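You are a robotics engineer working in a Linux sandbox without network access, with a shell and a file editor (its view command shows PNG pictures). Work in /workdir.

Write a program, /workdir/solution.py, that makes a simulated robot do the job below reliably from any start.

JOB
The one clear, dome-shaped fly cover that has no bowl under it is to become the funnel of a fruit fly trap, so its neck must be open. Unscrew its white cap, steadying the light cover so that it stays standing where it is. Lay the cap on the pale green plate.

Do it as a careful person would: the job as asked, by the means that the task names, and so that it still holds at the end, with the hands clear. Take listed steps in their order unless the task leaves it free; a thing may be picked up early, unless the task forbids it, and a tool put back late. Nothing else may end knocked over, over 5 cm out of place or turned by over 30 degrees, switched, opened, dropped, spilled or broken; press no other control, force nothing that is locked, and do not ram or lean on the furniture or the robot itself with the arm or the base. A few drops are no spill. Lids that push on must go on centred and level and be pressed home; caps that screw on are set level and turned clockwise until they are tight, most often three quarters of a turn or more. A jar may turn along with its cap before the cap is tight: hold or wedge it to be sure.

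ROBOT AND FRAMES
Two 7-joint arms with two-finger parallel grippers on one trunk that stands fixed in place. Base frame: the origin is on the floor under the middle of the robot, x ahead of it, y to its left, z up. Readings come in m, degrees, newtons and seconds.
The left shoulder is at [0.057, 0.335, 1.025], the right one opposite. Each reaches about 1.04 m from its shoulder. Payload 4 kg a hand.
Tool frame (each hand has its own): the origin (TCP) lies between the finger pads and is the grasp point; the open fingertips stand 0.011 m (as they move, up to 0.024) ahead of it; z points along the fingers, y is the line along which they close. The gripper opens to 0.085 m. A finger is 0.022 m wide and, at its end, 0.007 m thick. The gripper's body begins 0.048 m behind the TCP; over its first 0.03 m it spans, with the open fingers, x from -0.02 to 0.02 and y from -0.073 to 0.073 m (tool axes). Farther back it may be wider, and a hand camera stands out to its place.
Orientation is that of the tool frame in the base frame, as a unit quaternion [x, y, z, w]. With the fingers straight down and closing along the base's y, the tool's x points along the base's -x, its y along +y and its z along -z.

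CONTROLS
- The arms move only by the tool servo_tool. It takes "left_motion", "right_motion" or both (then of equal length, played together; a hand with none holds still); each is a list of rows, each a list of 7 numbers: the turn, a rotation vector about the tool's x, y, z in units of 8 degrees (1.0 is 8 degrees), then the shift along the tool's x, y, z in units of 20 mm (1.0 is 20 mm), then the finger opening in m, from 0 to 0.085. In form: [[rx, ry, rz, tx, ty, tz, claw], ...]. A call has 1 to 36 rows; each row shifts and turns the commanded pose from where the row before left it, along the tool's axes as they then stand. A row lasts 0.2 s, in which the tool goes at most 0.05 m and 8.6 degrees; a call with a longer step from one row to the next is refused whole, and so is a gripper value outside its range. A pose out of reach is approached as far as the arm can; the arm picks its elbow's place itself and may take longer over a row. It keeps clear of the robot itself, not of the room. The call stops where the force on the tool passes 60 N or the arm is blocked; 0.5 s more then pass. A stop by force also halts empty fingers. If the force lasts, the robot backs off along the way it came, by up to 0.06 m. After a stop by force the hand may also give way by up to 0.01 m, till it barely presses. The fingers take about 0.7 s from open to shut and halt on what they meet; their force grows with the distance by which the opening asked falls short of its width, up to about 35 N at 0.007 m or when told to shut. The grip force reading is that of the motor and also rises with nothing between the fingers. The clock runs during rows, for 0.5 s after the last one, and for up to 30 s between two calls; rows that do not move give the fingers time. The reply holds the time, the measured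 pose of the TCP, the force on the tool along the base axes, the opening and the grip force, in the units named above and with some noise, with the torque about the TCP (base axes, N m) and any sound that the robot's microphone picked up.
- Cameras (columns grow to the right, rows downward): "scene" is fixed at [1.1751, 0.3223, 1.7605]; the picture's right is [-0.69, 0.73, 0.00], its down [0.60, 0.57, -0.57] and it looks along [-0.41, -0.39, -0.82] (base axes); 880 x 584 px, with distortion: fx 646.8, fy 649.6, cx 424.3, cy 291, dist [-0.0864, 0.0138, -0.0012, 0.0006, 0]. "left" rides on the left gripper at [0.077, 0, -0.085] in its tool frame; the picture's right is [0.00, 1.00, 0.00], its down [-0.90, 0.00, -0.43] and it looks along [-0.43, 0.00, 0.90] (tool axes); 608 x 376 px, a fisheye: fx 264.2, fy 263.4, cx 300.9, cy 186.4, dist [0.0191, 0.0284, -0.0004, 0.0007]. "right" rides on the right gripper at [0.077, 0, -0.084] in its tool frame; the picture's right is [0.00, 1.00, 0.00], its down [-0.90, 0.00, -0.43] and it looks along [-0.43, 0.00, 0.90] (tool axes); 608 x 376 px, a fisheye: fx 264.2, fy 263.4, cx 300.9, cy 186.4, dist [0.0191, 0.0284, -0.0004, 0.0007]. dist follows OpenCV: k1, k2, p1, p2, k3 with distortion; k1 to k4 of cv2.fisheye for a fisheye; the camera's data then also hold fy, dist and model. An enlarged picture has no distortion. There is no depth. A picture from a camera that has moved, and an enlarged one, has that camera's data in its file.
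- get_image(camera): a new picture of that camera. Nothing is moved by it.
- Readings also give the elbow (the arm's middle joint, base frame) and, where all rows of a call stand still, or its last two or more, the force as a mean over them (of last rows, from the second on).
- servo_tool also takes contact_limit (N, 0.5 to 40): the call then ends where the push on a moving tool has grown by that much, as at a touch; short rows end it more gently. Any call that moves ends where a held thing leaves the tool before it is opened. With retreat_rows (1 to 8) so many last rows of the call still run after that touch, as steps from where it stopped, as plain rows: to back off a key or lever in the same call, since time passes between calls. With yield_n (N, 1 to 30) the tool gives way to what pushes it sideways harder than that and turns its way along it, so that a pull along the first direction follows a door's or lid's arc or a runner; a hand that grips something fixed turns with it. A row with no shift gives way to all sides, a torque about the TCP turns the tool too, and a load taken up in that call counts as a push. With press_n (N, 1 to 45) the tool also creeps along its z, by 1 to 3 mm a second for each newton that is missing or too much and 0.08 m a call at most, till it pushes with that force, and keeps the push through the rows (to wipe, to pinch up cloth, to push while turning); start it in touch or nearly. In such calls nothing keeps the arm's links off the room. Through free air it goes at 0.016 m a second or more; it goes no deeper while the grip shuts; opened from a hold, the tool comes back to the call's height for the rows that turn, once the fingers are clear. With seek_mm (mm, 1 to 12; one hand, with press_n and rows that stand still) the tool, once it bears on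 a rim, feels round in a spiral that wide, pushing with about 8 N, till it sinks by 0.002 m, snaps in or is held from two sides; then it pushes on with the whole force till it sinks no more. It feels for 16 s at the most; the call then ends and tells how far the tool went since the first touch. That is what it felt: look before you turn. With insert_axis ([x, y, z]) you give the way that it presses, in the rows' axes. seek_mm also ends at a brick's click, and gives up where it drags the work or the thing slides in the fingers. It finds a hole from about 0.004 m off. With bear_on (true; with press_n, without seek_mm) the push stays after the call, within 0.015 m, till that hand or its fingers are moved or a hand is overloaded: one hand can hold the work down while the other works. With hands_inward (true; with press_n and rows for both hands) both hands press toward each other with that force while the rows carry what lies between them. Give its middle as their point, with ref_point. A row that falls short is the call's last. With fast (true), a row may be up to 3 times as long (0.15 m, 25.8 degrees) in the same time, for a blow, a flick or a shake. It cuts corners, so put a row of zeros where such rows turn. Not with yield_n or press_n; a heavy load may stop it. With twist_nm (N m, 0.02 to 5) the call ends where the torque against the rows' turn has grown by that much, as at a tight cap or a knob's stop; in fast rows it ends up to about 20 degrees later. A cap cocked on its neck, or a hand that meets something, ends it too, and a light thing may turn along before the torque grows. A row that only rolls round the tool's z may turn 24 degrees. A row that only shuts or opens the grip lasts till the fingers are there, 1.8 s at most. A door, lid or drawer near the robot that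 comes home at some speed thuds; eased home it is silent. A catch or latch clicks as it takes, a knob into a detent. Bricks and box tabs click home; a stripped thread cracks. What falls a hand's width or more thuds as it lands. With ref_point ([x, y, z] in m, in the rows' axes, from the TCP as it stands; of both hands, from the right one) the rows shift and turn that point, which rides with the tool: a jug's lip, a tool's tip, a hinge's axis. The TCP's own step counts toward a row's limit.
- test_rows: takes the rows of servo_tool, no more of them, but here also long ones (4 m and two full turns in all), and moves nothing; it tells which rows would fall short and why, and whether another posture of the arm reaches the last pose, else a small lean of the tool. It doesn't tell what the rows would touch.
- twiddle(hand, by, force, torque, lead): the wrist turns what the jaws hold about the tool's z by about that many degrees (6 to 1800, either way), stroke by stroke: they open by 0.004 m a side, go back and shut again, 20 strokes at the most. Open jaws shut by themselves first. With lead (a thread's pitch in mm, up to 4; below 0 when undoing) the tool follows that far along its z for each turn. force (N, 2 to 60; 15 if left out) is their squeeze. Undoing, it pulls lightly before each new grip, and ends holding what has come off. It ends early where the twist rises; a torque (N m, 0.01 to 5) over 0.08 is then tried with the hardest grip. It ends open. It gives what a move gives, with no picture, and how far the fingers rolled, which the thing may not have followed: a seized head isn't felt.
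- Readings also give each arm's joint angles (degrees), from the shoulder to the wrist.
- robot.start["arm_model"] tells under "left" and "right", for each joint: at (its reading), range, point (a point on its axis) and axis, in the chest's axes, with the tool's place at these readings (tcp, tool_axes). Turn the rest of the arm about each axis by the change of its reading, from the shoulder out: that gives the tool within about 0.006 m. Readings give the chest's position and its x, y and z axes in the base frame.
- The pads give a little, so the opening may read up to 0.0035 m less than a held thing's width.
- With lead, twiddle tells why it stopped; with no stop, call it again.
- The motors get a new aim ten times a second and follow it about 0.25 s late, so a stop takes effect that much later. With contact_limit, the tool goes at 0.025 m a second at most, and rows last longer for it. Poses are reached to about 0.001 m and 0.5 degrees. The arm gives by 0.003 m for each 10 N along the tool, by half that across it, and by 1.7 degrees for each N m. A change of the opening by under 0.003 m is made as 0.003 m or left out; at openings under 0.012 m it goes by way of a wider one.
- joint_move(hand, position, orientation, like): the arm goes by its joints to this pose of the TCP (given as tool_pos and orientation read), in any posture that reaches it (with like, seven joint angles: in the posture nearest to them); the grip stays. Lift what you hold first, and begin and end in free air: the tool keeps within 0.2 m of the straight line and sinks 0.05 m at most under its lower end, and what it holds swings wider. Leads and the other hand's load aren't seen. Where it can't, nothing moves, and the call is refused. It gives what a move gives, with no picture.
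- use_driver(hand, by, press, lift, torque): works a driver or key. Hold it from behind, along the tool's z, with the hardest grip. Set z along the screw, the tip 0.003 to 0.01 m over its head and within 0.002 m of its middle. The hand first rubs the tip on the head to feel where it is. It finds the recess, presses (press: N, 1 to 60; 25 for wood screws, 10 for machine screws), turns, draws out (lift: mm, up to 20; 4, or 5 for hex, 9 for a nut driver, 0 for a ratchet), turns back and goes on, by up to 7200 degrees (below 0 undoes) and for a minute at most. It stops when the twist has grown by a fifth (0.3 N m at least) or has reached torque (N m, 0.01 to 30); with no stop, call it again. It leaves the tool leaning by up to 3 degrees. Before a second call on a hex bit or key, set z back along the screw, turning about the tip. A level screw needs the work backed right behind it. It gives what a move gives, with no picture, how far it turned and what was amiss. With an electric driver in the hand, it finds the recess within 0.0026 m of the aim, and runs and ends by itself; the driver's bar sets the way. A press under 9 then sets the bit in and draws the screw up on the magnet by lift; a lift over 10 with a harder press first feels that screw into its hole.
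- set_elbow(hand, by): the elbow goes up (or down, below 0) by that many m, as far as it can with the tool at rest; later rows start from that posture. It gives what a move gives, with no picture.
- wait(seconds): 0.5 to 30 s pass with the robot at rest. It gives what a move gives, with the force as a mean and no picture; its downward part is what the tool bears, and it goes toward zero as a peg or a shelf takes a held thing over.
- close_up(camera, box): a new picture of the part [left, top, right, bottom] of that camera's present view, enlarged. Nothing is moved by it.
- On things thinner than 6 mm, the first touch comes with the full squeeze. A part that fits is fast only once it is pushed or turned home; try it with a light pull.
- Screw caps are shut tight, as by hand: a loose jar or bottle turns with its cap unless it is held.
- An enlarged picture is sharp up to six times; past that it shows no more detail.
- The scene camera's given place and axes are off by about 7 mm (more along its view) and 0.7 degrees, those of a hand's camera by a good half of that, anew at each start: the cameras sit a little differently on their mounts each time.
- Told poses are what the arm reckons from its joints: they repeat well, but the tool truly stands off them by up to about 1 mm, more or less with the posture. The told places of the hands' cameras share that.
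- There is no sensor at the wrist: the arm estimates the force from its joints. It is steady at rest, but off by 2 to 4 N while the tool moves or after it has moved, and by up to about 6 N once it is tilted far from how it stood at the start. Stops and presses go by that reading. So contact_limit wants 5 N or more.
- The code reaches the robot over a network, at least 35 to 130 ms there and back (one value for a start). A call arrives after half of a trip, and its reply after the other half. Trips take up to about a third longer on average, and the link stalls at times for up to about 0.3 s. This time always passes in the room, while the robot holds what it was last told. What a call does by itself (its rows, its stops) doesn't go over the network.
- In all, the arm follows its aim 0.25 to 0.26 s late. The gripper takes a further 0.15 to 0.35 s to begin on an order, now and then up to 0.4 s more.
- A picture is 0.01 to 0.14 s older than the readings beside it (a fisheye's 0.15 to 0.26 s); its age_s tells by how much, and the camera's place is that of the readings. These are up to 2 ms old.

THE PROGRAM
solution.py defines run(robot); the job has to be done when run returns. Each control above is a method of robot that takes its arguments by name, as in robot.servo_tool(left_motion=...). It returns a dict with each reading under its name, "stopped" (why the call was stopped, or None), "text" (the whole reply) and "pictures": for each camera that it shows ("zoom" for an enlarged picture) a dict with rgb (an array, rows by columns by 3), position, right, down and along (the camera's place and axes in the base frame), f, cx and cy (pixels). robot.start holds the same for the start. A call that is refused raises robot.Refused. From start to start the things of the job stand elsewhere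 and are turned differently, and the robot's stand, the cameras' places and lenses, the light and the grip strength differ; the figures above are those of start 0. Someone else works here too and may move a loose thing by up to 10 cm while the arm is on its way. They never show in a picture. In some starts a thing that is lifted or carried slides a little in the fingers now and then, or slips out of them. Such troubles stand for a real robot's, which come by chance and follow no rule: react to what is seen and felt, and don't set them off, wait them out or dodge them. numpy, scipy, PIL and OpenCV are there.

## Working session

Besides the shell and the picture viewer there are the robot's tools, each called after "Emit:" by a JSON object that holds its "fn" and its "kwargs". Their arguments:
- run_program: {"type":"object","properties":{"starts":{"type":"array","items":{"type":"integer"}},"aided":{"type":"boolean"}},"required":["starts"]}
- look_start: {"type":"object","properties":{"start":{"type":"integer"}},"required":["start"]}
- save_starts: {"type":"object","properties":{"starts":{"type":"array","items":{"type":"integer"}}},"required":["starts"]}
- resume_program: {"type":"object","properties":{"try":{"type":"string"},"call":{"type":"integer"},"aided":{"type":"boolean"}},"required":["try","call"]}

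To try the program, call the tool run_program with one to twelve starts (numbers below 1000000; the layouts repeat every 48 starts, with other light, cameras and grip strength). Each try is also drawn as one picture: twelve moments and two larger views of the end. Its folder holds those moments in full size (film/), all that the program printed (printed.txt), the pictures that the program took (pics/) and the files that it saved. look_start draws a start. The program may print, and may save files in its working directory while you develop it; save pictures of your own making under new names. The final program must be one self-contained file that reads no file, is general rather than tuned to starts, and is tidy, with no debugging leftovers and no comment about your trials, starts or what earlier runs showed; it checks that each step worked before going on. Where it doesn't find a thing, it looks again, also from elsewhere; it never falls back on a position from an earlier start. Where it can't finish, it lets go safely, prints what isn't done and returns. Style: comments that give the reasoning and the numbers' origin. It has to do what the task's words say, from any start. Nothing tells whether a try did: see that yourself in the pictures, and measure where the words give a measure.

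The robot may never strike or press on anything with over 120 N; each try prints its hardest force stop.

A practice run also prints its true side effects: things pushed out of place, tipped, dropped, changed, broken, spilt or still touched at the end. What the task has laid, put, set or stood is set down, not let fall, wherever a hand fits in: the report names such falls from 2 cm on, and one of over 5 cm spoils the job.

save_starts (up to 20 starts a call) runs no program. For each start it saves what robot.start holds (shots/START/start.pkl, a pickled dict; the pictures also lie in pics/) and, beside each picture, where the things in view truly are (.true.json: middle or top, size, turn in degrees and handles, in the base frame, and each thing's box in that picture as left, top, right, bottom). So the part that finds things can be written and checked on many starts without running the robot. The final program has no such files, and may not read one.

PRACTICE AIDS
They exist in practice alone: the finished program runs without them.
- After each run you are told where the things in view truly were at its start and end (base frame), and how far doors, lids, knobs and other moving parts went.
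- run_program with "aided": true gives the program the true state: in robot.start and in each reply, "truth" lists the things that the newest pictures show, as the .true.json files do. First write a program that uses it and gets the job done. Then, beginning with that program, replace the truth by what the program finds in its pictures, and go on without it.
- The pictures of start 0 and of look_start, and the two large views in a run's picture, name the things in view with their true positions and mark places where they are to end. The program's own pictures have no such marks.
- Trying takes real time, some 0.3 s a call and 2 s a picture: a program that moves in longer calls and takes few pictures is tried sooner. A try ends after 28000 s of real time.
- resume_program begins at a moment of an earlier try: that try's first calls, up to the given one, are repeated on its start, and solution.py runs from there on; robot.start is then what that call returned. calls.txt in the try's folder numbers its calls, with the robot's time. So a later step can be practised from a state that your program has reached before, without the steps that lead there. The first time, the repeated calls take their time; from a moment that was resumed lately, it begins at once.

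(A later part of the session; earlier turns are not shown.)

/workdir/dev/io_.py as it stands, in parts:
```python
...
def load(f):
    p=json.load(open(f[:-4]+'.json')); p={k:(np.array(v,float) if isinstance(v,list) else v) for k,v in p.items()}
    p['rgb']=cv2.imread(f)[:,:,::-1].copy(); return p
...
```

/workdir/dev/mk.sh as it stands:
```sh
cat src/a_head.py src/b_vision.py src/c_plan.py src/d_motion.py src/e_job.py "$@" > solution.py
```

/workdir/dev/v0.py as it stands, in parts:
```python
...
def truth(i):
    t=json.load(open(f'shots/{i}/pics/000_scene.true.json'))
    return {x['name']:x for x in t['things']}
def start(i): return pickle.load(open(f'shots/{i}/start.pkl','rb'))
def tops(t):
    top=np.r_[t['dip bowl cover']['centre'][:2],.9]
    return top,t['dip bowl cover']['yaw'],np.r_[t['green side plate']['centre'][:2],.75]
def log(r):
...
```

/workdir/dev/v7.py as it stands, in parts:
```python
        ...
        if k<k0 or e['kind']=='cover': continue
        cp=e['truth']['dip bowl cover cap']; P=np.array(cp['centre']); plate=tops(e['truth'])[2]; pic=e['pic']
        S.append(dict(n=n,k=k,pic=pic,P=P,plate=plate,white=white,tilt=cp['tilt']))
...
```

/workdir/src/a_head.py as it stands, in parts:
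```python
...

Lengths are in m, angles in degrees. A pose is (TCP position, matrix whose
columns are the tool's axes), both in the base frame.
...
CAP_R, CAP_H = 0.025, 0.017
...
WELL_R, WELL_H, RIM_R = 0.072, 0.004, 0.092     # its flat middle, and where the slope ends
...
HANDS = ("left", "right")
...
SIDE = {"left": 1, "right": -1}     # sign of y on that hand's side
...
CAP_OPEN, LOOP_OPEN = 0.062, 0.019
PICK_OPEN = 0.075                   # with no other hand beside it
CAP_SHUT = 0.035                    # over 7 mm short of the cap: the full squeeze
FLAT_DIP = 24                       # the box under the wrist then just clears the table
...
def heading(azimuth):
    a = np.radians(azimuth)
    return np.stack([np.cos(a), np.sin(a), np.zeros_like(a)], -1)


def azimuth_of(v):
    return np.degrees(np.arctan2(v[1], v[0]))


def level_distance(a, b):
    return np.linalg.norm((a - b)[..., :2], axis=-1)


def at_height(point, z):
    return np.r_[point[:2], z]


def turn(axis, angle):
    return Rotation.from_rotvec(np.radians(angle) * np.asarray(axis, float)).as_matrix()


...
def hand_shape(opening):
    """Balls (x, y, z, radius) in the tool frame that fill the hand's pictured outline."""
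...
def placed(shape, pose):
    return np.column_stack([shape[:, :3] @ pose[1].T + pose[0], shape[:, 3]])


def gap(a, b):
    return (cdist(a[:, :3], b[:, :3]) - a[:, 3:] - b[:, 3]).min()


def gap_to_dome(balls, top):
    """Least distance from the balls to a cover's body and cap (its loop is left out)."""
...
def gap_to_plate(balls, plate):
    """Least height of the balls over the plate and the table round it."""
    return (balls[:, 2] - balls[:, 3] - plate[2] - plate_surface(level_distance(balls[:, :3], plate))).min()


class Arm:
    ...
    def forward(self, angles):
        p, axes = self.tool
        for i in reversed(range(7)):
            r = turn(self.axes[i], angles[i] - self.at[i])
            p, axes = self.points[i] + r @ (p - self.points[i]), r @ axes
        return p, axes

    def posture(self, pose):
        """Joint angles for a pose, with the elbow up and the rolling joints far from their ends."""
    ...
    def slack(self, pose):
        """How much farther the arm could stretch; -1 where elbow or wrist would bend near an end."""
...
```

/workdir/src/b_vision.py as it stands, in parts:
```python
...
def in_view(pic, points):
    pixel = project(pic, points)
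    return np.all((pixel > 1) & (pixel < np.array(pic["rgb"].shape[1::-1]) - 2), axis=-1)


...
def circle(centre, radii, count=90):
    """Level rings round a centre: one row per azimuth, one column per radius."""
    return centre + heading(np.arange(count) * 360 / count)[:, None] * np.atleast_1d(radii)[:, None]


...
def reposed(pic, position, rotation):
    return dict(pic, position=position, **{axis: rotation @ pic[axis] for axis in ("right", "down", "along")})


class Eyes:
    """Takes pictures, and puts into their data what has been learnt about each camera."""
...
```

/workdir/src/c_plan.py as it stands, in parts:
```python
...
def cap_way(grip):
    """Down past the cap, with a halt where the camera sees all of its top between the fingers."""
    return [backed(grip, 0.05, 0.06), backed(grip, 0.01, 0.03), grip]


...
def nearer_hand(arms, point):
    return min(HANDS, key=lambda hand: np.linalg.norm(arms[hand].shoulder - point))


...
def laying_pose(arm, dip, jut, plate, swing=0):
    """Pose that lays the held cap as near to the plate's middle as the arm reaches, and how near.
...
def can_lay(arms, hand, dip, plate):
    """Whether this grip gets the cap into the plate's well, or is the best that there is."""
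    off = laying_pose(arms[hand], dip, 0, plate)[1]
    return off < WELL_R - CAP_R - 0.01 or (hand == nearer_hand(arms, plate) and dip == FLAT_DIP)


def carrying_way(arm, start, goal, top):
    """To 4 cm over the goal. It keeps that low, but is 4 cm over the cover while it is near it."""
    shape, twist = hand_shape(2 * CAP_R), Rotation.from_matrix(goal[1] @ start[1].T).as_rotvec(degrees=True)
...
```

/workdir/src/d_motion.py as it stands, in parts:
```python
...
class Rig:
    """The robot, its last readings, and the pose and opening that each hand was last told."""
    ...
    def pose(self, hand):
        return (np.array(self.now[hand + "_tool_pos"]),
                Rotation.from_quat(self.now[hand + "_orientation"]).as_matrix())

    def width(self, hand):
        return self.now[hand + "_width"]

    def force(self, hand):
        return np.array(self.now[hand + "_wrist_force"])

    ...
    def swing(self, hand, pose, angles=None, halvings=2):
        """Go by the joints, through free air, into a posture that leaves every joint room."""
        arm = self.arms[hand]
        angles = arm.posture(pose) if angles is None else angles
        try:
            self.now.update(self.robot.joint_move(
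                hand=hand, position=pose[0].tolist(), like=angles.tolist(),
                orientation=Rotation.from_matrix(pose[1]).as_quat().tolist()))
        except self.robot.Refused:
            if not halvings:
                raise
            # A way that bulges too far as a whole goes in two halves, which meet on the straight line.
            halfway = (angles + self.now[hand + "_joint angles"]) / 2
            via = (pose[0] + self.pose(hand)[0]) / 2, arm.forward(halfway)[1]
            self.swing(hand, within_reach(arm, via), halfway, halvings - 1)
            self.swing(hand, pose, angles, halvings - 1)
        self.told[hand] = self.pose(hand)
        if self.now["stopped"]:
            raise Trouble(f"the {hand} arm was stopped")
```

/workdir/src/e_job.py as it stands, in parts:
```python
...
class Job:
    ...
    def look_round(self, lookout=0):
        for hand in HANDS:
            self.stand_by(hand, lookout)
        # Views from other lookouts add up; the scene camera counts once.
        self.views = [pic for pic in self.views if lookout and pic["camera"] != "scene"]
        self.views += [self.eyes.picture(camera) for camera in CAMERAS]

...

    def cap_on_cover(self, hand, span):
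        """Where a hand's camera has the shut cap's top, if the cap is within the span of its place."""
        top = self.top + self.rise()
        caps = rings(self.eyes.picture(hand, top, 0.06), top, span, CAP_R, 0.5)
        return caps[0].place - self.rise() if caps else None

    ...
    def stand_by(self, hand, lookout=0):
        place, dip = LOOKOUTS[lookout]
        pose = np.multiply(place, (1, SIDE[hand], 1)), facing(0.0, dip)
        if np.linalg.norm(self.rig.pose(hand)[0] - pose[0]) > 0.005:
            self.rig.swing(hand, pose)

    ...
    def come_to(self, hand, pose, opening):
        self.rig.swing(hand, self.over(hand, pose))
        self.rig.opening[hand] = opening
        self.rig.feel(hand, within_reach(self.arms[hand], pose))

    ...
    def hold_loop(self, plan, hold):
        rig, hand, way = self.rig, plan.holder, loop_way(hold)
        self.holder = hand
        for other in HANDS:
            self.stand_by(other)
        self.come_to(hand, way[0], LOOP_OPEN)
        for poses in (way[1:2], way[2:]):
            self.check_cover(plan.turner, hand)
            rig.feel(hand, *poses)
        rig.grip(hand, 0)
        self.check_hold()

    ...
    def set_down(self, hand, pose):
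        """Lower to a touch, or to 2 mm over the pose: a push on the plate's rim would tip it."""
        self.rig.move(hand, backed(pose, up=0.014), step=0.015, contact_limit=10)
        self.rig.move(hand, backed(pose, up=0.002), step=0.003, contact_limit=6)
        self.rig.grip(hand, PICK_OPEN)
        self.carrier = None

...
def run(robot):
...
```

```bash
cd /workdir && cat > dev/dry.py <<'EOF'
# dry run against an ideal robot: least clearances per step
import pickle,json,sys,inspect,io,contextlib,time
exec(''.join(open(f'src/{f}.py').read() for f in ('a_head','b_vision','c_plan','d_motion','e_job')))
def truth(i):
    return {x['name']:x for x in json.load(open(f'shots/{i}/pics/000_scene.true.json'))['things']}
def balls(rig,h): return placed(hand_shape({0:.007,CAP_SHUT:.05}.get(rig.opening[h],rig.opening[h])),rig.told[h])
def where():
    return [f'{f.function}' for f in inspect.stack(0)[2:8] if f.function not in('go','move','feel','come_to','stand_by','picture','cap_on_cover')][0]
def bad(tag,k,v): W['bad'][(tag,k)]=min(v,W['bad'].get((tag,k),1))
def picture(s,cam,point=None,radius=0):
    if cam=='scene': return dict(camera=cam,position=np.array([1,0,2.]))
    p,R=s.rig.told[cam]; lens=reposed(s.mount[cam],p+R@s.mount[cam]['position'],R)
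    if point is not None:
        if not in_view(lens,circle(point,.025)).all(): bad(where(),'view',-1)
        if radius<.2:
            ray=np.c_[np.linspace(lens['position'],point,60)[10:],np.linspace(0,.025,60)[10:]]
            g=gap(ray,balls(s.rig,HANDS[cam=='left']))
            if g<-.003: bad(where(),'hid',g)
    return dict(camera=cam,position=lens['position'])
Eyes.picture=picture; Eyes.calibrate=lambda s,x:W['top']
F=lambda pic,p,**k:[SimpleNamespace(score=1.5,place=p,pic=pic,**k)]
def covers_in(pic,top,span,shut): return F(pic,W['top'],shut=shut,white=(0,0),loop=1.*(np.arange(360)==round(W['yaw'])%360)) if shut==('cap' not in W) else []
is_empty=lambda c:True
is_wood=lambda pic,p:np.ones(3)
plates_in=lambda pic,c,s:F(pic,W['plate'],brightness=5)
caps_in=lambda pic,c,s,b=0:F(pic,W['cap']) if level_distance(W['cap'],c)<s else []
rings=lambda pic,c,*a:F(pic,at_height(W['top'],c[2]))
def note(rig,h,poses,tag):
    ob=balls(rig,HANDS[h=='left']); sh=hand_shape({0:.007,CAP_SHUT:.05}.get(rig.opening[h],rig.opening[h])); J=tag[-1]=='J'
    for p in poses:
        bl=placed(sh,p); lo=bl[bl[:,2]<W['top'][2]-.02] if rig.opening[h]==CAP_SHUT else bl
        for k,v,lim in (('hand',gap(bl,ob),.02 if J else .005),('dome',gap_to_dome(lo,W['top']) if len(lo) else 1,.03 if J else .002),('slack',1 if J else rig.arms[h].slack(p),.0004),('table',gap_to_plate(bl,W['plate']),-.001)):
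            if v<lim: bad(tag,k,v)
def move(s,h,*poses,**kw):
    tag=where()
    for b in poses:
        a=s.told[h]; rv=Rotation.from_matrix(b[1]@a[1].T).as_rotvec(degrees=True)
        note(s,h,[(a[0]+t*(b[0]-a[0]),turn(rv,t)@a[1]) for t in np.linspace(0,1,int(np.linalg.norm(b[0]-a[0])/.02)+2)],tag); s.told[h]=b
    W['q'].pop(h,0)
    if tag=='nudge' and s.opening[h]==0 and len(poses)>2: W['cap']=W['plate']+[0.02,0,.021]
    return True
def swing(s,h,p):
    arm=s.arms[h]; q0=W['q'].get(h); q0=arm.posture(s.told[h]) if q0 is None else q0; q1=arm.posture(p)
    way=[arm.forward(q) for q in np.linspace(q0,q1,14)]; tag=where()+'J'
    if np.linalg.norm(way[-1][0]-p[0])>.003: bad(tag,'ik',-1)
    P=np.array([w[0] for w in way]); sink=P[:,2].min()-min(P[0,2],P[-1,2]); dev=cdist(P,np.linspace(P[0],P[-1],50)).min(1).max()
    if sink<-.04: bad(tag,'sink',sink)
    if dev>.16: bad(tag,'dev',-dev)
    note(s,h,way,tag); s.told[h]=p; W['q'][h]=q1
def grip(s,h,w):
    p,R=s.told[h]
    if w==PICK_OPEN and s.opening[h]==CAP_SHUT: W['cap']=p+R@W['held']; W['log'].append('put %.0f'%(level_distance(W['cap'],W['plate'])*1e3))
    if w==CAP_SHUT: W['held']=((W['cap'] if 'cap' in W else W['top']+[0,0,.003])-p)@R; W['R']=R
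    s.opening[h]=w; s.now[h+'_width']={0:.007,CAP_SHUT:.05}.get(w,w)
Rig.move,Rig.swing,Rig.grip=move,swing,grip
_pose=Rig.pose
Rig.pose=lambda s,h:s.told[h] if hasattr(s,'told') else _pose(s,h)
_tc=Job.turn_cover
def tc(s):
    _tc(s); h=nearer_hand(s.arms,s.top); a=azimuth_of(s.rig.told[h][1][:,2])-azimuth_of(W['R'][:,2]); W['yaw']+=a-1*np.sign(a); W['log'].append('turn %.0f'%a)
Job.turn_cover=tc
rng=np.random.default_rng(int(sys.argv[3]) if len(sys.argv)>3 else 0)
for i in (range(int(sys.argv[1]),48,2) if sys.argv[1] in '01' else eval(sys.argv[1])):
    s=pickle.load(open(f'shots/{i}/start.pkl','rb')); t=truth(i); t0=time.time()
    W=dict(top=np.r_[t['dip bowl cover']['centre'][:2],.9],yaw=t['dip bowl cover']['yaw'],plate=np.r_[t['green side plate']['centre'][:2],.75],bad={},log=[],q={h:np.array(s[h+'_joint angles']) for h in HANDS})
    if len(sys.argv)>2:
        while True:
            top=W['top']+rng.uniform(.05,.1)*heading(rng.uniform(0,360))
            if level_distance(top,W['plate'])>.19: break
        W['top']=top; W['log'].append(str(top[:2].round(2)))
    out=io.StringIO()
    with contextlib.redirect_stdout(out): run(SimpleNamespace(start=s,Refused=KeyError))
    o=out.getvalue().split('\n')
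    print(i,'%.0fs'%(time.time()-t0),o[0][:60] if o[0][:4]!='Done' else '',o[-2][:4],*W['log'][:5],*['%s %s %.0f;'%(*k,v*1e3) for k,v in W['bad'].items()],flush=True)
EOF
export OMP_NUM_THREADS=1 OPENBLAS_NUM_THREADS=1; (timeout 550 python dev/dry.py 0 > /tmp/d0 2>&1 & timeout 550 python dev/dry.py 1 > /tmp/d1 2>&1; wait); cat /tmp/d0 /tmp/d1 | sort -n | cut -c1-220
```

```text
0 3s  Done put 32 look_roundJ sink -43;
1 3s  Done put 86
2 3s  Done put 34
3 4s  Done put 616 put 46
4 2s  Done put 59 hold_loopJ dev -182; clear_handsJ dev -182;
5 4s  Done put 622 put 20
6 2s  Done put 517 put 20
7 4s  Done put 20 look_roundJ sink -46;
8 3s  Done put 22
9 3s  Done put 30
10 2s  Done put 20 look_roundJ sink -45;
11 3s  Done put 30
12 2s  Done put 32
13 2s  Done put 549 put 20
14 5s  Done turn 21 put 74 look_roundJ sink -56;
15 2s  Done put 22
16 3s  Done put 459 put 28
17 2s  Done put 445 put 20 hold_loopJ dev -206; clear_handsJ dev -206;
18 3s  Done put 20
19 4s  Done put 523 put 20
20 3s  Done put 20 look_roundJ sink -48;
21 3s  Done put 20
22 4s  Done put 34
23 2s  Done put 40 hold_loopJ dev -223; clear_hands table -1; clear_handsJ dev -223;
24 4s  Done put 708 put 63
25 2s  Done put 544 put 20
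26 3s  Done put 42
27 2s  Done put 20
28 3s  Done put 20
29 2s  Done put 633 put 20
30 2s  Done put 412 put 20 look_roundJ sink -75;
31 1s  Done put 20 hold_loopJ dev -265; clear_handsJ dev -265;
32 2s  Done put 452 put 20 hold_loopJ dev -169; clear_handsJ dev -169;
33 2s  Done put 444 put 20
34 2s  Done put 498 put 20
35 2s  Done put 504 put 24 hold_loopJ dev -179; clear_handsJ dev -179;
36 2s  Done put 28 look_roundJ sink -65;
37 3s  Done turn 15 put 80 hold_loopJ dev -210; clear_handsJ dev -210;
38 2s  Done put 661 put 20
39 3s  Done put 618 put 38
40 2s  Done put 589 put 20
41 3s  Done put 28 hold_loopJ dev -197; clear_handsJ dev -197;
42 2s  Done put 759 put 63
43 2s  Done put 690 put 78
44 2s  Done put 59 hold_loopJ dev -245; clear_handsJ dev -245;
45 2s  Done put 20
46 4s  Done put 712 put 86
47 3s  Done put 461 put 20
```

```bash
cd /workdir && python - <<'EOF'
s=open('dev/dry.py').read()
a=s.index('def swing('); b=s.index('def grip(')
s=s[:a]+'''_swing=Rig.swing
def swing(s,h,p,*a):
    W['rig']=s
    if h not in W['q']: W['q'][h]=s.arms[h].posture(s.told[h])
    s.now[h+'_joint angles']=list(W['q'][h]); _swing(s,h,p,*a)
def joint_move(hand,position,orientation,like):
    s=W['rig']; h=hand; arm=s.arms[h]; p=np.array(position),Rotation.from_quat(orientation).as_matrix(); q0=W['q'][h]
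    f=least_squares(lambda q:np.r_[arm.forward(q)[0]-p[0],.2*Rotation.from_matrix(arm.forward(q)[1]@p[1].T).as_rotvec(),1e-5*(q-like)],np.clip(like,arm.range[:,0]+.1,arm.range[:,1]-.1),bounds=arm.range.T,x_scale=50); q1=f.x
    way=[arm.forward(q) for q in np.linspace(q0,q1,14)]; tag=where()+'J'
    if np.linalg.norm(way[-1][0]-p[0])>.003: bad(tag,'ik',-1)
    P=np.array([w[0] for w in way]); sink=P[:,2].min()-min(P[0,2],P[-1,2]); dev=cdist(P,np.linspace(P[0],P[-1],50)).min(1).max()
    if sink<-.04 or dev>.16: W['log'].append('R'); raise KeyError
    note(s,h,way,tag); s.told[h]=p; W['q'][h]=q1
    return {'stopped':None,h+'_joint angles':list(q1)}
'''+s[b:]
s=s.replace("Refused=KeyError","Refused=KeyError,joint_move=joint_move").replace("inspect.stack(0)[2:8]","inspect.stack(0)[2:14]").replace("not in('go',","not in('swing','go',").replace("W['log'][:5]","W['log'][:9]")
open('dev/dry.py','w').write(s)
EOF
export OMP_NUM_THREADS=1 OPENBLAS_NUM_THREADS=1; (timeout 550 python dev/dry.py 0 > /tmp/d0 2>&1 & timeout 550 python dev/dry.py 1 > /tmp/d1 2>&1; wait); cat /tmp/d0 /tmp/d1 | sort -n | cut -c1-220 | grep -E ' R|;|Trou'; echo MOVED;  (timeout 250 python dev/dry.py 0 m 1 > /tmp/d0 2>&1 & timeout 250 python dev/dry.py 1 m 2 > /tmp/d1 2>&1; wait); cat /tmp/d0 /tmp/d1 | sort -n | cut -c1-220 | grep -E 'turn|;|Trou|Not|Err'
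```

```text
0 3s  Done R put 32
4 2s  Done R put 59 R
7 4s  Done R put 20
10 2s  Done R put 20
14 6s  Done R turn 21 put 74
17 4s  Done R put 445 R put 20
20 3s  Done R put 20
23 3s  Done R put 40 R clear_hands table -1;
30 2s  Done R put 412 put 20
31 2s  Done R put 20 R
32 3s  Done R put 452 R put 20
35 3s  Done R put 504 R put 24
36 2s  Done R put 28
37 4s  Done turn 15 R put 80 R
41 2s  Done R put 28 R
44 2s  Done R put 59 R
MOVED
11 2s  Done [0.76 0.22] put 30 carry hand -32;
14 5s  Done [ 0.9 -0.1] R turn 15 R put 74 R
23 4s  Done [0.73 0.05] R put 40 R clear_hands table -1;
30 24s Trouble: there is no free place for the cap. Not  [1.03 0.16] R turn -27 turn -15 measure_cover view -1000;
42 4s  Done [0.73 0.18] put 823 put 63 fetch_capJ hand 7;
```

```bash
cd /workdir && python - <<'EOF'
s=open('src/c_plan.py').read()
s=s.replace('''    """Whether this grip gets the cap into the plate's well, or is the best that there is."""
    off = laying_pose(arms[hand], dip, 0, plate)[1]
    return off < WELL_R - CAP_R - 0.01 or (hand == nearer_hand(arms, plate) and dip == FLAT_DIP)
''','''    """Whether this grip gets the cap into the plate's well, or is the best that there is.

    The hand that is farther from the plate would have to cross the other.
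    """
    return hand == nearer_hand(arms, plate) and (
        dip == FLAT_DIP or laying_pose(arms[hand], dip, 0, plate)[1] < WELL_R - CAP_R - 0.01)
''')
open('src/c_plan.py','w').write(s)
s=open('src/e_job.py').read()
s=s.replace('''        self.rig.grip(hand, PICK_OPEN)
        self.carrier = None''','''        self.rig.grip(hand, CAP_OPEN)
        self.carrier = None''')
s=s.replace('''        for other in HANDS:
            self.stand_by(other)
        self.come_to(hand, cap_way(grip)[0], PICK_OPEN)''','''        for other in HANDS:     # the idle hand makes room where the cap lies on its side
            self.stand_by(other, 2 if other != hand and cap[1] * SIDE[other] > 0.15 else 0)
        self.come_to(hand, cap_way(grip)[0], PICK_OPEN)''')
open('src/e_job.py','w').write(s)
s=open('dev/dry.py').read()
s=s.replace("if w==PICK_OPEN and s.opening[h]==CAP_SHUT:","if w==CAP_OPEN and where()=='set_down':").replace("inspect.stack(0)[2:14]","inspect.stack(0)[2:16]")
open('dev/dry.py','w').write(s)
EOF
cat > dev/trace.py <<'EOF'


import builtins, traceback, pickle
np.set_printoptions(precision=4, suppress=True, linewidth=200)
_out = None
def _log(*a):
    global _out
    _out = _out or open('trace.txt', 'w')
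    builtins.print(*a, file=_out, flush=True)
def print(*a):
    builtins.print(*a); _log('!!', *a)
_servo, _swing = Rig.servo, Rig.swing
def _brief(s, h):
    p, R = s.pose(h); tp, tR = s.told[h]
    g = gap(*[placed(hand_shape(min(.085, max(0, s.width(k)))), s.pose(k)) for k in HANDS])
    return 't%.0f %s p%s e%s %.1f F%s w%.4f q%s gap%.0f' % (s.now['time_s'], h[0], np.round(p, 3), np.round((p - tp) * 1e3, 1), np.degrees(Rotation.from_matrix(R @ tR.T).magnitude()), np.round(s.force(h), 1), s.width(h), np.round(s.now[h + '_joint angles']).astype(int), g * 1e3)
def _servo2(s, h, rows, **kw):
    ok = _servo(s, h, rows, **kw)
    o = HANDS[h == 'left']
    x = [l for l in s.now['text'].split('\n') if not l.startswith(('left_', 'right_', 'chest', 'time_s', 'left joints', 'right joints', 'stopped'))]
    _log('mv' if len(rows) > 1 else 'gr', _brief(s, h), 'oF', np.round(s.force(o), 1), 'oz %.4f' % s.pose(o)[0][2], s.now['stopped'] or '', x if any(x) else '', '' if ok else 'SHORT')
    return ok
def _swing2(s, h, pose, *a):
    _swing(s, h, pose, *a); _log('jm', _brief(s, h), 'half' if a else '')
Rig.servo, Rig.swing = _servo2, _swing2
TRUE = {}
class _Robot:
    def __init__(s, r): s.r = r
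    def __getattr__(s, k):
        f = getattr(s.r, k)
        if k not in ('get_image', 'close_up'): return f
        def g(**kw):
            rep = f(**kw); t = rep.get('truth')
            if t:
                if isinstance(t, dict): t = t.get('things', sum([v if isinstance(v, list) else v.get('things', []) for v in t.values() if not isinstance(v, float)], []))
                TRUE.update({x['name'][-5:].strip(): x for x in t})
            return rep
        return g
def _wrap(cls, name):
    f = getattr(cls, name)
    def g(s, *a, **k):
        try:
            r = f(s, *a, **k)
        finally:
            x = ''
            if TRUE: x = ' TRUE ' + ' '.join('%s%s y%s t%s' % (n, t['centre'], t.get('yaw'), t.get('tilt')) for n, t in TRUE.items())
        _log('##', name, np.round(r, 4) if isinstance(r, np.ndarray) else 'sc %.2f' % r.score if hasattr(r, 'score') else '' if r is None else r, 'top', s.top, 'yaw', s.yaw, 'plate', s.plate, 'turned %.0f' % s.turned, x)
        return r
    setattr(cls, name, g)
for _n in ('find_cover', 'find_plate', 'measure_cover', 'cap_on_cover', 'see_plate', 'cap_on_plate', 'lift_off'):
    _wrap(Job, _n)
_agreed, _plan, _lsq = agreed, plan_hands, least_squares
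def agreed(finds):
    r = _agreed(finds); _log('   agreed %.2f' % r[1], *['%s %.2f %s' % (f.pic['camera'][0], f.score, f.place.round(3)) for f in finds]); return r
def plan_hands(*a):
    r = _plan(*a); _log('   plan', r and {k: (round(float(v)) if isinstance(v, float) else v) for k, v in vars(r).items()}); return r
def least_squares(f, x0, **k):
    r = _lsq(f, x0, **k)
    if len(x0) == 16: _log('   calib', r.x, np.linalg.norm(r.fun[:-13].reshape(-1, 4)[:, :3], axis=1).round(1), r.fun[:-13].reshape(-1, 4)[:, 3].round(1))
    return r
_run = run
def run(robot):
    try:
        _run(_Robot(robot))
    except Exception:
        print(traceback.format_exc()[-600:])
EOF
sh dev/mk.sh dev/trace.py; export OMP_NUM_THREADS=1; python dev/dry.py '[11,42,23]' m 2
```

```text
11 5s  Done [0.7  0.21] put 573 R put 20
42 5s  Done [0.81 0.15] put 751 put 63
23 4s  Done [0.7  0.07] R put 40 R
```

Emit:
{"fn": "run_program", "kwargs": {"starts": [0,30], "aided": true}}

```text
start 0: the program ran to its end; ended at 238 s after 141 calls; force stops 0; side effects: none; picture: runs/017_start0/film.png
truly, at the start (base frame, m): dip bowl cover middle [0.936, 0.078, 0.823], turned -148.0 degrees; green side plate middle [1.085, -0.231, 0.761], turned -113.0 degrees
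truly, at the end (base frame, m): dip bowl cover middle [0.934, 0.083, 0.823], turned -143.0 degrees; green side plate middle [1.085, -0.231, 0.761], turned -113.0 degrees
Done: the cover stands with its neck open, and its cap lies on the plate.

start 30: the program ran to its end; ended at 256 s after 133 calls; force stops 0; side effects: none; picture: runs/017_start30/film.png
truly, at the start (base frame, m): dip bowl cover middle [0.976, 0.113, 0.823], turned -61.0 degrees; green side plate middle [1.028, -0.157, 0.761], turned 39.0 degrees
truly, at the end (base frame, m): dip bowl cover middle [0.974, 0.112, 0.823], turned -59.0 degrees; green side plate middle [1.028, -0.157, 0.761], turned 40.0 degrees
Done: the cover stands with its neck open, and its cap lies on the plate.
```

```bash
cd /workdir && cut -c1-290 runs/017_start0/trace.txt | sed 's/ plate \[[^]]*\] turned/ tu/; s/plate\[[^]]*\] y[-0-9.]* t0//' | grep -v '^gr' | head -90
```

```text
jm t8 l p[0.55 0.33 1.15] e[0. 0. 0.] 0.0 F[-0.8  1.   0.9] w0.0851 q[ -2  -8  -2 124  -9   4  10] gap368 
jm t16 r p[ 0.55 -0.33  1.15] e[0. 0. 0.] 0.0 F[-1.7 -1.3  2.1] w0.0851 q[ -1  -8   0 124  -4   4   4] gap513 
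   agreed 5.05 s 1.70 [0.932 0.063 0.9  ] s 1.03 [0.942 0.072 0.9  ] l 1.68 [0.947 0.069 0.9  ] r 1.67 [0.934 0.07  0.9  ]
## find_cover sc 1.68 top [0.9471 0.0689 0.9   ] yaw None plate None turned 0  TRUE cover[0.936, 0.078, 0.823] y-148.0 t0 
jm t29 l p[0.806 0.154 0.995] e[0. 0. 0.] 0.0 F[-0.5  1.3  2.2] w0.0851 q[  4  40   0  88  77 -24  -2] gap417 
mv t34 l p[0.806 0.154 0.995] e[-0.3 -0.3  0. ] 0.5 F[-0.1  0.9 -0.5] w0.0851 q[  -8   42  -20   87   83  -14 -118] gap459 oF [-1.1 -1.   1.2] oz 1.1501   
mv t38 l p[0.84  0.111 1.065] e[0.  0.  0.5] 0.5 F[-0.2 -1.8 -0.1] w0.0851 q[  20   57   34   20  144  -76 -167] gap397 oF [-0.9 -1.3  0.8] oz 1.1501   
jm t49 l p[0.549 0.33  1.15 ] e[0. 0. 0.] 0.0 F[ 1.2  1.9 -0.1] w0.0851 q[  1  -8   1 124   1   4  -1] gap513 
jm t56 r p[ 0.819 -0.035  0.995] e[0. 0. 0.] 0.0 F[-1.5 -2.   1.2] w0.0851 q[ 14  46   3  77  88 -24 -16] gap327 
mv t61 r p[ 0.819 -0.035  0.995] e[-0.2 -0.2 -0.1] 0.5 F[-2.3 -0.8  2.1] w0.0851 q[  14   46    3   76   91  -25 -138] gap370 oF [2.4 1.9 2.6] oz 1.1499   
mv t65 r p[ 0.803 -0.012  1.064] e[ 0.2  0.  -0.5] 0.3 F[-0.2 -0.7  0. ] w0.0851 q[  28   56   36   22  142  -76 -166] gap300 oF [0.4 0.1 2.4] oz 1.1500   
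jm t76 r p[ 0.55 -0.33  1.15] e[0. 0. 0.] 0.0 F[-1.1 -1.2  2.4] w0.0851 q[  0  -8   0 124  -2   5   2] gap513 
   calib [ 0.9353  0.078   0.9008  0.0054 -0.0045 -0.0001  0.0043  0.2495 -0.2169  0.0571  0.001  -0.0043 -0.0013  0.1267  0.0915  0.1578] [0.5 1.2 0.7 0.8 0.2 0.9 1.6 0.1] [-0.3 -0.5 -0.9  0.   0.   0.1  0.2  0.9]
## measure_cover  top [0.9353 0.078  0.9008] yaw 212.0 plate None turned 0  TRUE cover[0.936, 0.078, 0.823] y-148.0 t0  r cap[0.936, 0.078, 0.892] y-148.0 t0 h rag[0.816, 0.412, 0.753] yNone tNone r mug[1.003, 0.388, 0.798] y118.0 t0 mbler[1.09, 0.349,
   agreed 5.64 s 1.94 [ 1.085 -0.248  0.751] l 1.79 [ 1.085 -0.229  0.751] r 1.91 [ 1.082 -0.232  0.751]
## find_plate  top [0.9353 0.078  0.9008] yaw 212.0 tu 0  TRUE cover[0.936, 0.078, 0.823] y-148.0 t0  r cap[0.936, 0.078, 0.892] y-148.0 t0 h rag[0.816, 0.412, 0.753] yNone tNone r mug[1.003, 0.388, 0.798] y118.0 t0 
   plan {'merit': 146, 'holder': 'left', 'turner': 'right', 'spot': (0.0636, -0.021), 'azimuth': -21, 'dip': 32, 'first': 21, 'last': 49}
jm t85 l p[0.81  0.085 1.03 ] e[0. 0. 0.] 0.0 F[-0.1  0.6 -0.1] w0.0851 q[ 21  46   8 100   8 -52  74] gap341 
mv t86 l p[0.81  0.085 1.002] e[-0.2 -0.1  0.4] 0.1 F[0. 1. 1.] w0.0187 q[ 21  50   8 100   7 -55  74] gap350 oF [-0.4 -1.3  1.8] oz 1.1502   
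## cap_on_cover [0.9351 0.0769 0.9008] top [0.9353 0.078  0.9008] yaw 212.0 tu 0  TRUE cover[0.936, 0.078, 0.823] y-148.0 t0  r cap[0.936, 0.078, 0.892] y-148.0 t0 h rag[0.816, 0.412, 0.753] yNone tNone r mug[1.003, 
mv t93 l p[0.81  0.086 0.882] e[-0.4  0.2  0.5] 0.3 F[1.2 1.3 2. ] w0.0187 q[ 21  65   8  97   4 -67  75] gap405 oF [-0.3 -1.2  1.8] oz 1.1502   
## cap_on_cover [0.9351 0.077  0.9008] top [0.9353 0.078  0.9008] yaw 212.0 tu 0  TRUE cover[0.936, 0.078, 0.823] y-148.0 t0  r cap[0.936, 0.078, 0.892] y-148.0 t0 h rag[0.816, 0.412, 0.753] yNone tNone r mug[1.003, 
mv t97 l p[0.856 0.068 0.877] e[-0.9  0.1 -0.1] 0.1 F[0.  2.9 1.4] w0.0187 q[ 21  68   7  86   4 -59  75] gap410 oF [-0.3 -1.2  1.9] oz 1.1502   
jm t103 r p[0.894 0.049 1.031] e[0. 0. 0.] 0.0 F[ 0.  -1.2  2.7] w0.0851 q[ 18  57  -7  45 -20  23  30] gap91 
mv t105 r p[0.894 0.049 0.992] e[-0.4  0.3 -0.3] 0.3 F[-0.5 -1.2  2.7] w0.0625 q[ 16  59 -10  48 -20  19  34] gap60 oF [0.5 3.1 0.9] oz 0.8775   
## cap_on_cover [0.9347 0.0773 0.9008] top [0.9353 0.078  0.9008] yaw 212.0 tu 0  TRUE cover[0.936, 0.078, 0.824] y-148.0 t0  r cap[0.936, 0.078, 0.892] y-148.0 t0 h rag[0.816, 0.412, 0.753] yNone tNone r mug[1.003, 0.
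mv t111 r p[0.929 0.072 0.906] e[ 0.5 -0.5  0.3] 0.3 F[-2.  -0.7  1.5] w0.0625 q[ 18  72 -10  34 -20  19  34] gap11 oF [0.9 1.6 0.8] oz 0.8776   
mv t112 r p[0.927 0.073 0.906] e[-0.5 -1.1 -0.6] 0.2 F[-1.2 -1.9  2.3] w0.0625 q[ 31  70  17  39 -22  15   5] gap10 oF [0.8 1.7 1. ] oz 0.8774   
mv t115 r p[0.928 0.072 0.906] e[-1.   1.  -0.4] 0.3 F[-2.5  3.1  1.9] w0.0500 q[ 14  80 -23  17 -19  38  52] gap15 oF [ 2.1 -1.9 -0.9] oz 0.8778   
## cap_on_cover [0.9337 0.0812 0.9008] top [0.9347 0.0773 0.9008] yaw 212.0 tu 28  TRUE cover[0.934, 0.082, 0.824] y-144.0 t0  r cap[0.935, 0.082, 0.892] y-120.0 t0 h rag[0.816, 0.412, 0.753] yNone tNone r mug[1.003,
mv t120 r p[0.926 0.079 0.906] e[-0.3  0.4 -0.1] 0.4 F[-1.4 -2.6  1.5] w0.0616 q[ 31  71  17  38 -19  15   3] gap6 oF [-0.9  1.6  1.8] oz 0.8775   
mv t123 r p[0.929 0.076 0.907] e[ 0.2  0.2 -0. ] 0.3 F[-1.8 -2.2  1.8] w0.0500 q[ 14  81 -21  14 -21  40  51] gap15 oF [1.1 1.1 0.8] oz 0.8776   
## cap_on_cover [0.9337 0.0812 0.9008] top [0.9337 0.0812 0.9008] yaw 212.0 tu 56  TRUE cover[0.934, 0.082, 0.824] y-144.0 t0  r cap[0.935, 0.082, 0.893] y-93.0 t0 h rag[0.816, 0.412, 0.753] yNone tNone r mug[1.003, 
mv t127 r p[0.926 0.078 0.907] e[-0.2 -0.2  0.4] 0.4 F[-1.3 -1.1  2.4] w0.0619 q[ 32  70  18  38 -21  16   4] gap7 oF [0.8 1.5 0.5] oz 0.8775   
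mv t130 r p[0.928 0.075 0.907] e[-0.5 -0.5  0.2] 0.2 F[-0.5 -1.9  2.5] w0.0500 q[ 14  80 -24  17 -19  37  52] gap15 oF [-1.2  0.7  0.9] oz 0.8777   
## cap_on_cover [0.9336 0.0816 0.9008] top [0.9337 0.0812 0.9008] yaw 212.0 tu 84  TRUE cover[0.934, 0.082, 0.824] y-144.0 t0  r cap[0.935, 0.082, 0.893] y-65.0 t0 h rag[0.816, 0.412, 0.753] yNone tNone r mug[1.003, 
mv t135 r p[0.927 0.078 0.908] e[ 0.6 -0.3  0.5] 0.1 F[-2.2 -1.5  1.1] w0.0619 q[ 32  71  20  37 -24  16   5] gap7 oF [1.4 1.5 1.5] oz 0.8775   
mv t138 r p[0.928 0.076 0.908] e[0.1 0.4 0.3] 0.1 F[-1.2 -1.1  1.7] w0.0497 q[ 14  80 -20  16 -22  38  52] gap16 oF [0.6 0.8 1.6] oz 0.8773   
## cap_on_cover [0.9332 0.0814 0.9008] top [0.9336 0.0816 0.9008] yaw 212.0 tu 112  TRUE cover[0.934, 0.082, 0.824] y-144.0 t0  r cap[0.935, 0.082, 0.893] y-37.0 t0 h rag[0.816, 0.412, 0.753] yNone tNone r mug[1.003,
mv t142 r p[0.927 0.078 0.908] e[ 1.  -0.2  0.1] 0.3 F[-0.9 -2.   1.7] w0.0616 q[ 32  71  18  38 -22  16   4] gap7 oF [0.9 1.8 2.2] oz 0.8775   
mv t145 r p[0.928 0.075 0.908] e[ 0.3 -0.7  0.1] 0.3 F[-1.7 -0.9  2. ] w0.0497 q[ 14  81 -22  15 -20  39  51] gap16 oF [-1.5  1.4  0.8] oz 0.8775   
## cap_on_cover [0.9338 0.0809 0.9008] top [0.9332 0.0814 0.9008] yaw 212.0 tu 140  TRUE cover[0.935, 0.082, 0.824] y-144.0 t0  r cap[0.935, 0.082, 0.894] y-10.0 t0 h rag[0.816, 0.412, 0.753] yNone tNone r mug[1.003,
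mv t150 r p[0.926 0.078 0.907] e[-0.3 -0.4 -0.4] 0.1 F[-1.8 -1.   3.1] w0.0628 q[ 32  71  18  38 -20  16   3] gap7 oF [-0.2  1.2  0.8] oz 0.8773   
mv t153 r p[0.929 0.074 0.907] e[ 0.1 -0.6 -0.6] 0.3 F[-1.1 -0.2  1.7] w0.0497 q[ 14  80 -24  16 -18  38  51] gap15 oF [0.4 0.1 0. ] oz 0.8774   
## cap_on_cover [0.9338 0.0817 0.9008] top [0.9338 0.0809 0.9008] yaw 212.0 tu 168  TRUE cover[0.935, 0.082, 0.824] y-144.0 t0  r cap[0.935, 0.082, 0.894] y18.0 t0 h rag[0.816, 0.412, 0.753] yNone tNone r mug[1.003, 
mv t158 r p[0.928 0.077 0.91 ] e[ 1.5 -1.7  1.7] 0.4 F[-1.9 -2.   2.4] w0.0625 q[ 31  71  18  37 -23  16   5] gap9 oF [-0.1  1.2  1.6] oz 0.8772   
mv t162 r p[0.929 0.076 0.909] e[ 0.1 -0.3  0.8] 0.4 F[-2.1  0.4  2.8] w0.0497 q[ 14  81 -22  15 -21  39  52] gap17 oF [1.8 0.6 1. ] oz 0.8771   
## cap_on_cover [0.9336 0.0814 0.9008] top [0.9338 0.0817 0.9008] yaw 212.0 tu 196  TRUE cover[0.935, 0.082, 0.824] y-144.0 t0  r cap[0.935, 0.082, 0.894] y46.0 t0 h rag[0.816, 0.412, 0.753] yNone tNone r mug[1.003, 
mv t166 r p[0.926 0.077 0.909] e[ 0.3 -1.2  0.4] 0.4 F[-0.9 -0.9  0.5] w0.0625 q[ 31  70  17  38 -20  16   4] gap8 oF [1.1 2.2 0.8] oz 0.8774   
mv t169 r p[0.929 0.075 0.909] e[ 0.4 -0.8  0.5] 0.1 F[-3.2  0.4  3.6] w0.0497 q[ 14  80 -23  15 -18  38  51] gap17 oF [ 1.4 -0.3  0.2] oz 0.8771   
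## cap_on_cover [0.9334 0.0817 0.9008] top [0.9336 0.0814 0.9008] yaw 212.0 tu 224  TRUE cover[0.934, 0.083, 0.824] y-144.0 t0  r cap[0.935, 0.082, 0.895] y74.0 t0 h rag[0.816, 0.412, 0.753] yNone tNone r mug[1.003, 
mv t174 r p[0.926 0.08  0.908] e[ 0.4  0.7 -0.3] 0.4 F[-2.2 -2.4  1.3] w0.0625 q[ 32  71  19  37 -22  16   4] gap6 oF [0.2 1.8 0.8] oz 0.8772   
mv t177 r p[0.928 0.076 0.909] e[ 0.2  0.1 -0. ] 0.3 F[-0.5  0.4  0.2] w0.0497 q[ 14  80 -21  16 -20  38  51] gap17 oF [1.  0.4 1.4] oz 0.8774   
## cap_on_cover [0.9336 0.0819 0.9008] top [0.9334 0.0817 0.9008] yaw 212.0 tu 252  TRUE cover[0.934, 0.083, 0.824] y-143.0 t0  r cap[0.935, 0.083, 0.895] y101.0 t0 h rag[0.816, 0.412, 0.753] yNone tNone r mug[1.003,
mv t182 r p[0.925 0.08  0.909] e[-1.5  0.5  0.4] 0.2 F[-1.4 -2.   2.3] w0.0625 q[ 32  70  18  38 -20  15   3] gap6 oF [0.7 2.9 0.3] oz 0.8775   
mv t185 r p[0.927 0.076 0.91 ] e[-1.1  0.   0.8] 0.3 F[-0.7 -0.5  1.3] w0.0491 q[ 14  80 -24  16 -18  38  51] gap17 oF [-0.3 -0.6  1.2] oz 0.8772   
## cap_on_cover [0.9332 0.0828 0.9008] top [0.9336 0.0819 0.9008] yaw 212.0 tu 280  TRUE cover[0.934, 0.083, 0.824] y-143.0 t0  r cap[0.934, 0.083, 0.895] y129.0 t0 h rag[0.816, 0.412, 0.753] yNone tNone r mug[1.003,
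mv t190 r p[0.926 0.08  0.909] e[ 0.2  0.3 -0.1] 0.2 F[-2.4 -2.2  2.3] w0.0625 q[ 32  71  20  37 -24  16   5] gap6 oF [ 0.  -0.8  1.1] oz 0.8775   
mv t192 r p[0.928 0.077 0.909] e[-0.   0.1  0.3] 0.3 F[-0.3 -0.9  1.3] w0.0497 q[ 14  80 -20  17 -22  38  52] gap16 oF [ 0.4  1.2 -0.6] oz 0.8774   
## cap_on_cover [0.9329 0.0824 0.9008] top [0.9332 0.0828 0.9008] yaw 212.0 tu 308  TRUE cover[0.934, 0.084, 0.824] y-143.0 t0  r cap[0.934, 0.083, 0.895] y157.0 t0 h rag[0.816, 0.412, 0.753] yNone tNone r mug[1.003,
mv t197 r p[0.926 0.08  0.909] e[ 0.  -0.1 -0.3] 0.6 F[-2.  -0.7  1.1] w0.0625 q[ 32  70  18  38 -22  16   5] gap7 oF [ 1.1  0.5 -0.8] oz 0.8774   
mv t199 r p[0.926 0.078 0.909] e[-0.2  0.1 -0.1] 0.4 F[ 0.  -0.5  2.7] w0.0497 q[ 19  72  -9  34 -20  20  33] gap11 oF [-0.6  2.6 -0.1] oz 0.8774   
mv t200 r p[0.926 0.078 0.916] e[0.  0.1 0.4] 0.5 F[-0.8 -1.2  1.3] w0.0497 q[ 19  71  -8  34 -20  20  32] gap17 oF [ 1.1  2.  -0.5] oz 0.8775   
mv t201 r p[0.926 0.078 0.921] e[-0.4 -0.   0.3] 0.5 F[-0.7 -1.8  1.6] w0.0497 q[ 19  71  -8  34 -20  21  32] gap21 oF [ 1.1  2.  -0.5] oz 0.8775   
mv t203 r p[0.926 0.078 0.94 ] e[-0.2 -0.1  0.6] 0.5 F[-0.5 -1.6  0.5] w0.0497 q[ 20  70  -7  32 -19  23  30] gap34 oF [ 1.1  2.  -0.5] oz 0.8775   
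## lift_off True top [0.9329 0.0824 0.9008] yaw 212.0 tu 322  TRUE cover[0.934, 0.084, 0.824] y-143.0 t0  r cap[0.934, 0.083, 0.895] y157.0 t0 h rag[0.816, 0.412, 0.753] yNone tNone r mug[1.003, 0.388, 0.798] y118.0 
mv t207 r p[ 1.037 -0.236  0.817] e[0.3 0.1 0.1] 0.4 F[-0.7 -0.8  2.1] w0.0497 q[  7  84  11  23 -20  16  10] gap221 oF [ 0.8  1.8 -0.3] oz 0.8775   
## see_plate sc 1.50 top [0.9329 0.0824 0.9008] yaw 212.0 tu 322  TRUE cover[0.934, 0.083, 0.824] y-143.0 t0  r cap[1.046, -0.236, 0.803] y140.0 t0 h rag[0.816, 0.412, 0.753] yNone tNone r mug[1.003, 0.388, 0.798] y118
mv t210 r p[ 1.046 -0.235  0.791] e[ 0.9 -0.3  0.1] 0.4 F[-1.  -0.8  3.5] w0.0497 q[  7  90  14  12 -19  20   6] gap215 oF [ 0.8  1.8 -0.2] oz 0.8775   
mv t212 r p[ 1.046 -0.235  0.779] e[ 0.9  0.2 -0.1] 0.4 F[-2.3 -1.8  2.7] w0.0497 q[  6  92  14  10 -19  20   5] gap212 oF [ 0.7  1.8 -0.2] oz 0.8775   
mv t218 r p[ 1.005 -0.239  1.032] e[ 1.7 -0.3  0.8] 0.4 F[-1.6  0.5  2.1] w0.0625 q[  9  62  15  33 -22  28  10] gap292 oF [ 0.1  1.9 -0.3] oz 0.8775   
jm t223 r p[ 0.55 -0.33  1.15] e[0. 0. 0.] 0.0 F[ 0.  -1.9  0.5] w0.0625 q[  1  -8   1 124   2   4  -2] gap414 
mv t227 l p[0.809 0.085 1.031] e[-0.7  0.1  0. ] 0.3 F[1.7 0.1 0.5] w0.0193 q[ 21  46   8 100   7 -52  74] gap346 oF [-0.1 -1.3  1.3] oz 1.1504   
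jm t232 l p[0.55 0.33 1.15] e[0. 0. 0.] 0.0 F[0.5 3.3 1.1] w0.0193 q[ -1  -8   0 124 -10   4  10] gap521 
   agreed 0.00
   agreed 4.99 s 1.80 [0.93  0.068 0.901] s 1.26 [0.894 0.04  0.901] l 1.61 [0.935 0.085 0.901] l 1.05 [0.892 0.054 0.901] r 1.58 [0.937 0.086 0.901]
## find_cover sc 1.61 top [0.9346 0.0846 0.9008] yaw 212.0 tu 322  TRUE cover[0.934, 0.083, 0.823] y-143.0 t0  r cap[1.046, -0.236, 0.803] y140.0 t0 h rag[0.816, 0.412, 0.753] yNone tNone r mug[1.003, 0.388, 0.798] y
   agreed 5.62 s 1.94 [ 1.085 -0.248  0.751] l 1.77 [ 1.085 -0.229  0.751] r 1.90 [ 1.082 -0.231  0.751]
## find_plate  top [0.9346 0.0846 0.9008] yaw 212.0 tu 322  TRUE cover[0.934, 0.083, 0.823] y-143.0 t0  r cap[1.046, -0.236, 0.803] y140.0 t0 h rag[0.816, 0.412, 0.753] yNone tNone r mug[1.003, 0.388, 0.798] y118.0 t
## see_plate sc 1.88 top [0.9346 0.0846 0.9008] yaw 212.0 tu 322  TRUE cover[0.934, 0.083, 0.823] y-143.0 t0  r cap[1.046, -0.236, 0.803] y140.0 t0 h rag[0.816, 0.412, 0.753] yNone tNone r mug[1.003, 0.388, 0.798] y1
## cap_on_plate [ 1.0521 -0.2358  0.7718] top [0.9346 0.0846 0.9008] yaw 212.0 tu 322  TRUE cover[0.934, 0.083, 0.823] y-143.0 t0  r cap[1.046, -0.236, 0.803] y140.0 t0 h rag[0.816, 0.412, 0.753] yNone tNone r mug[1.
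!! Done: the cover stands with its neck open, and its cap lies on the plate.
```

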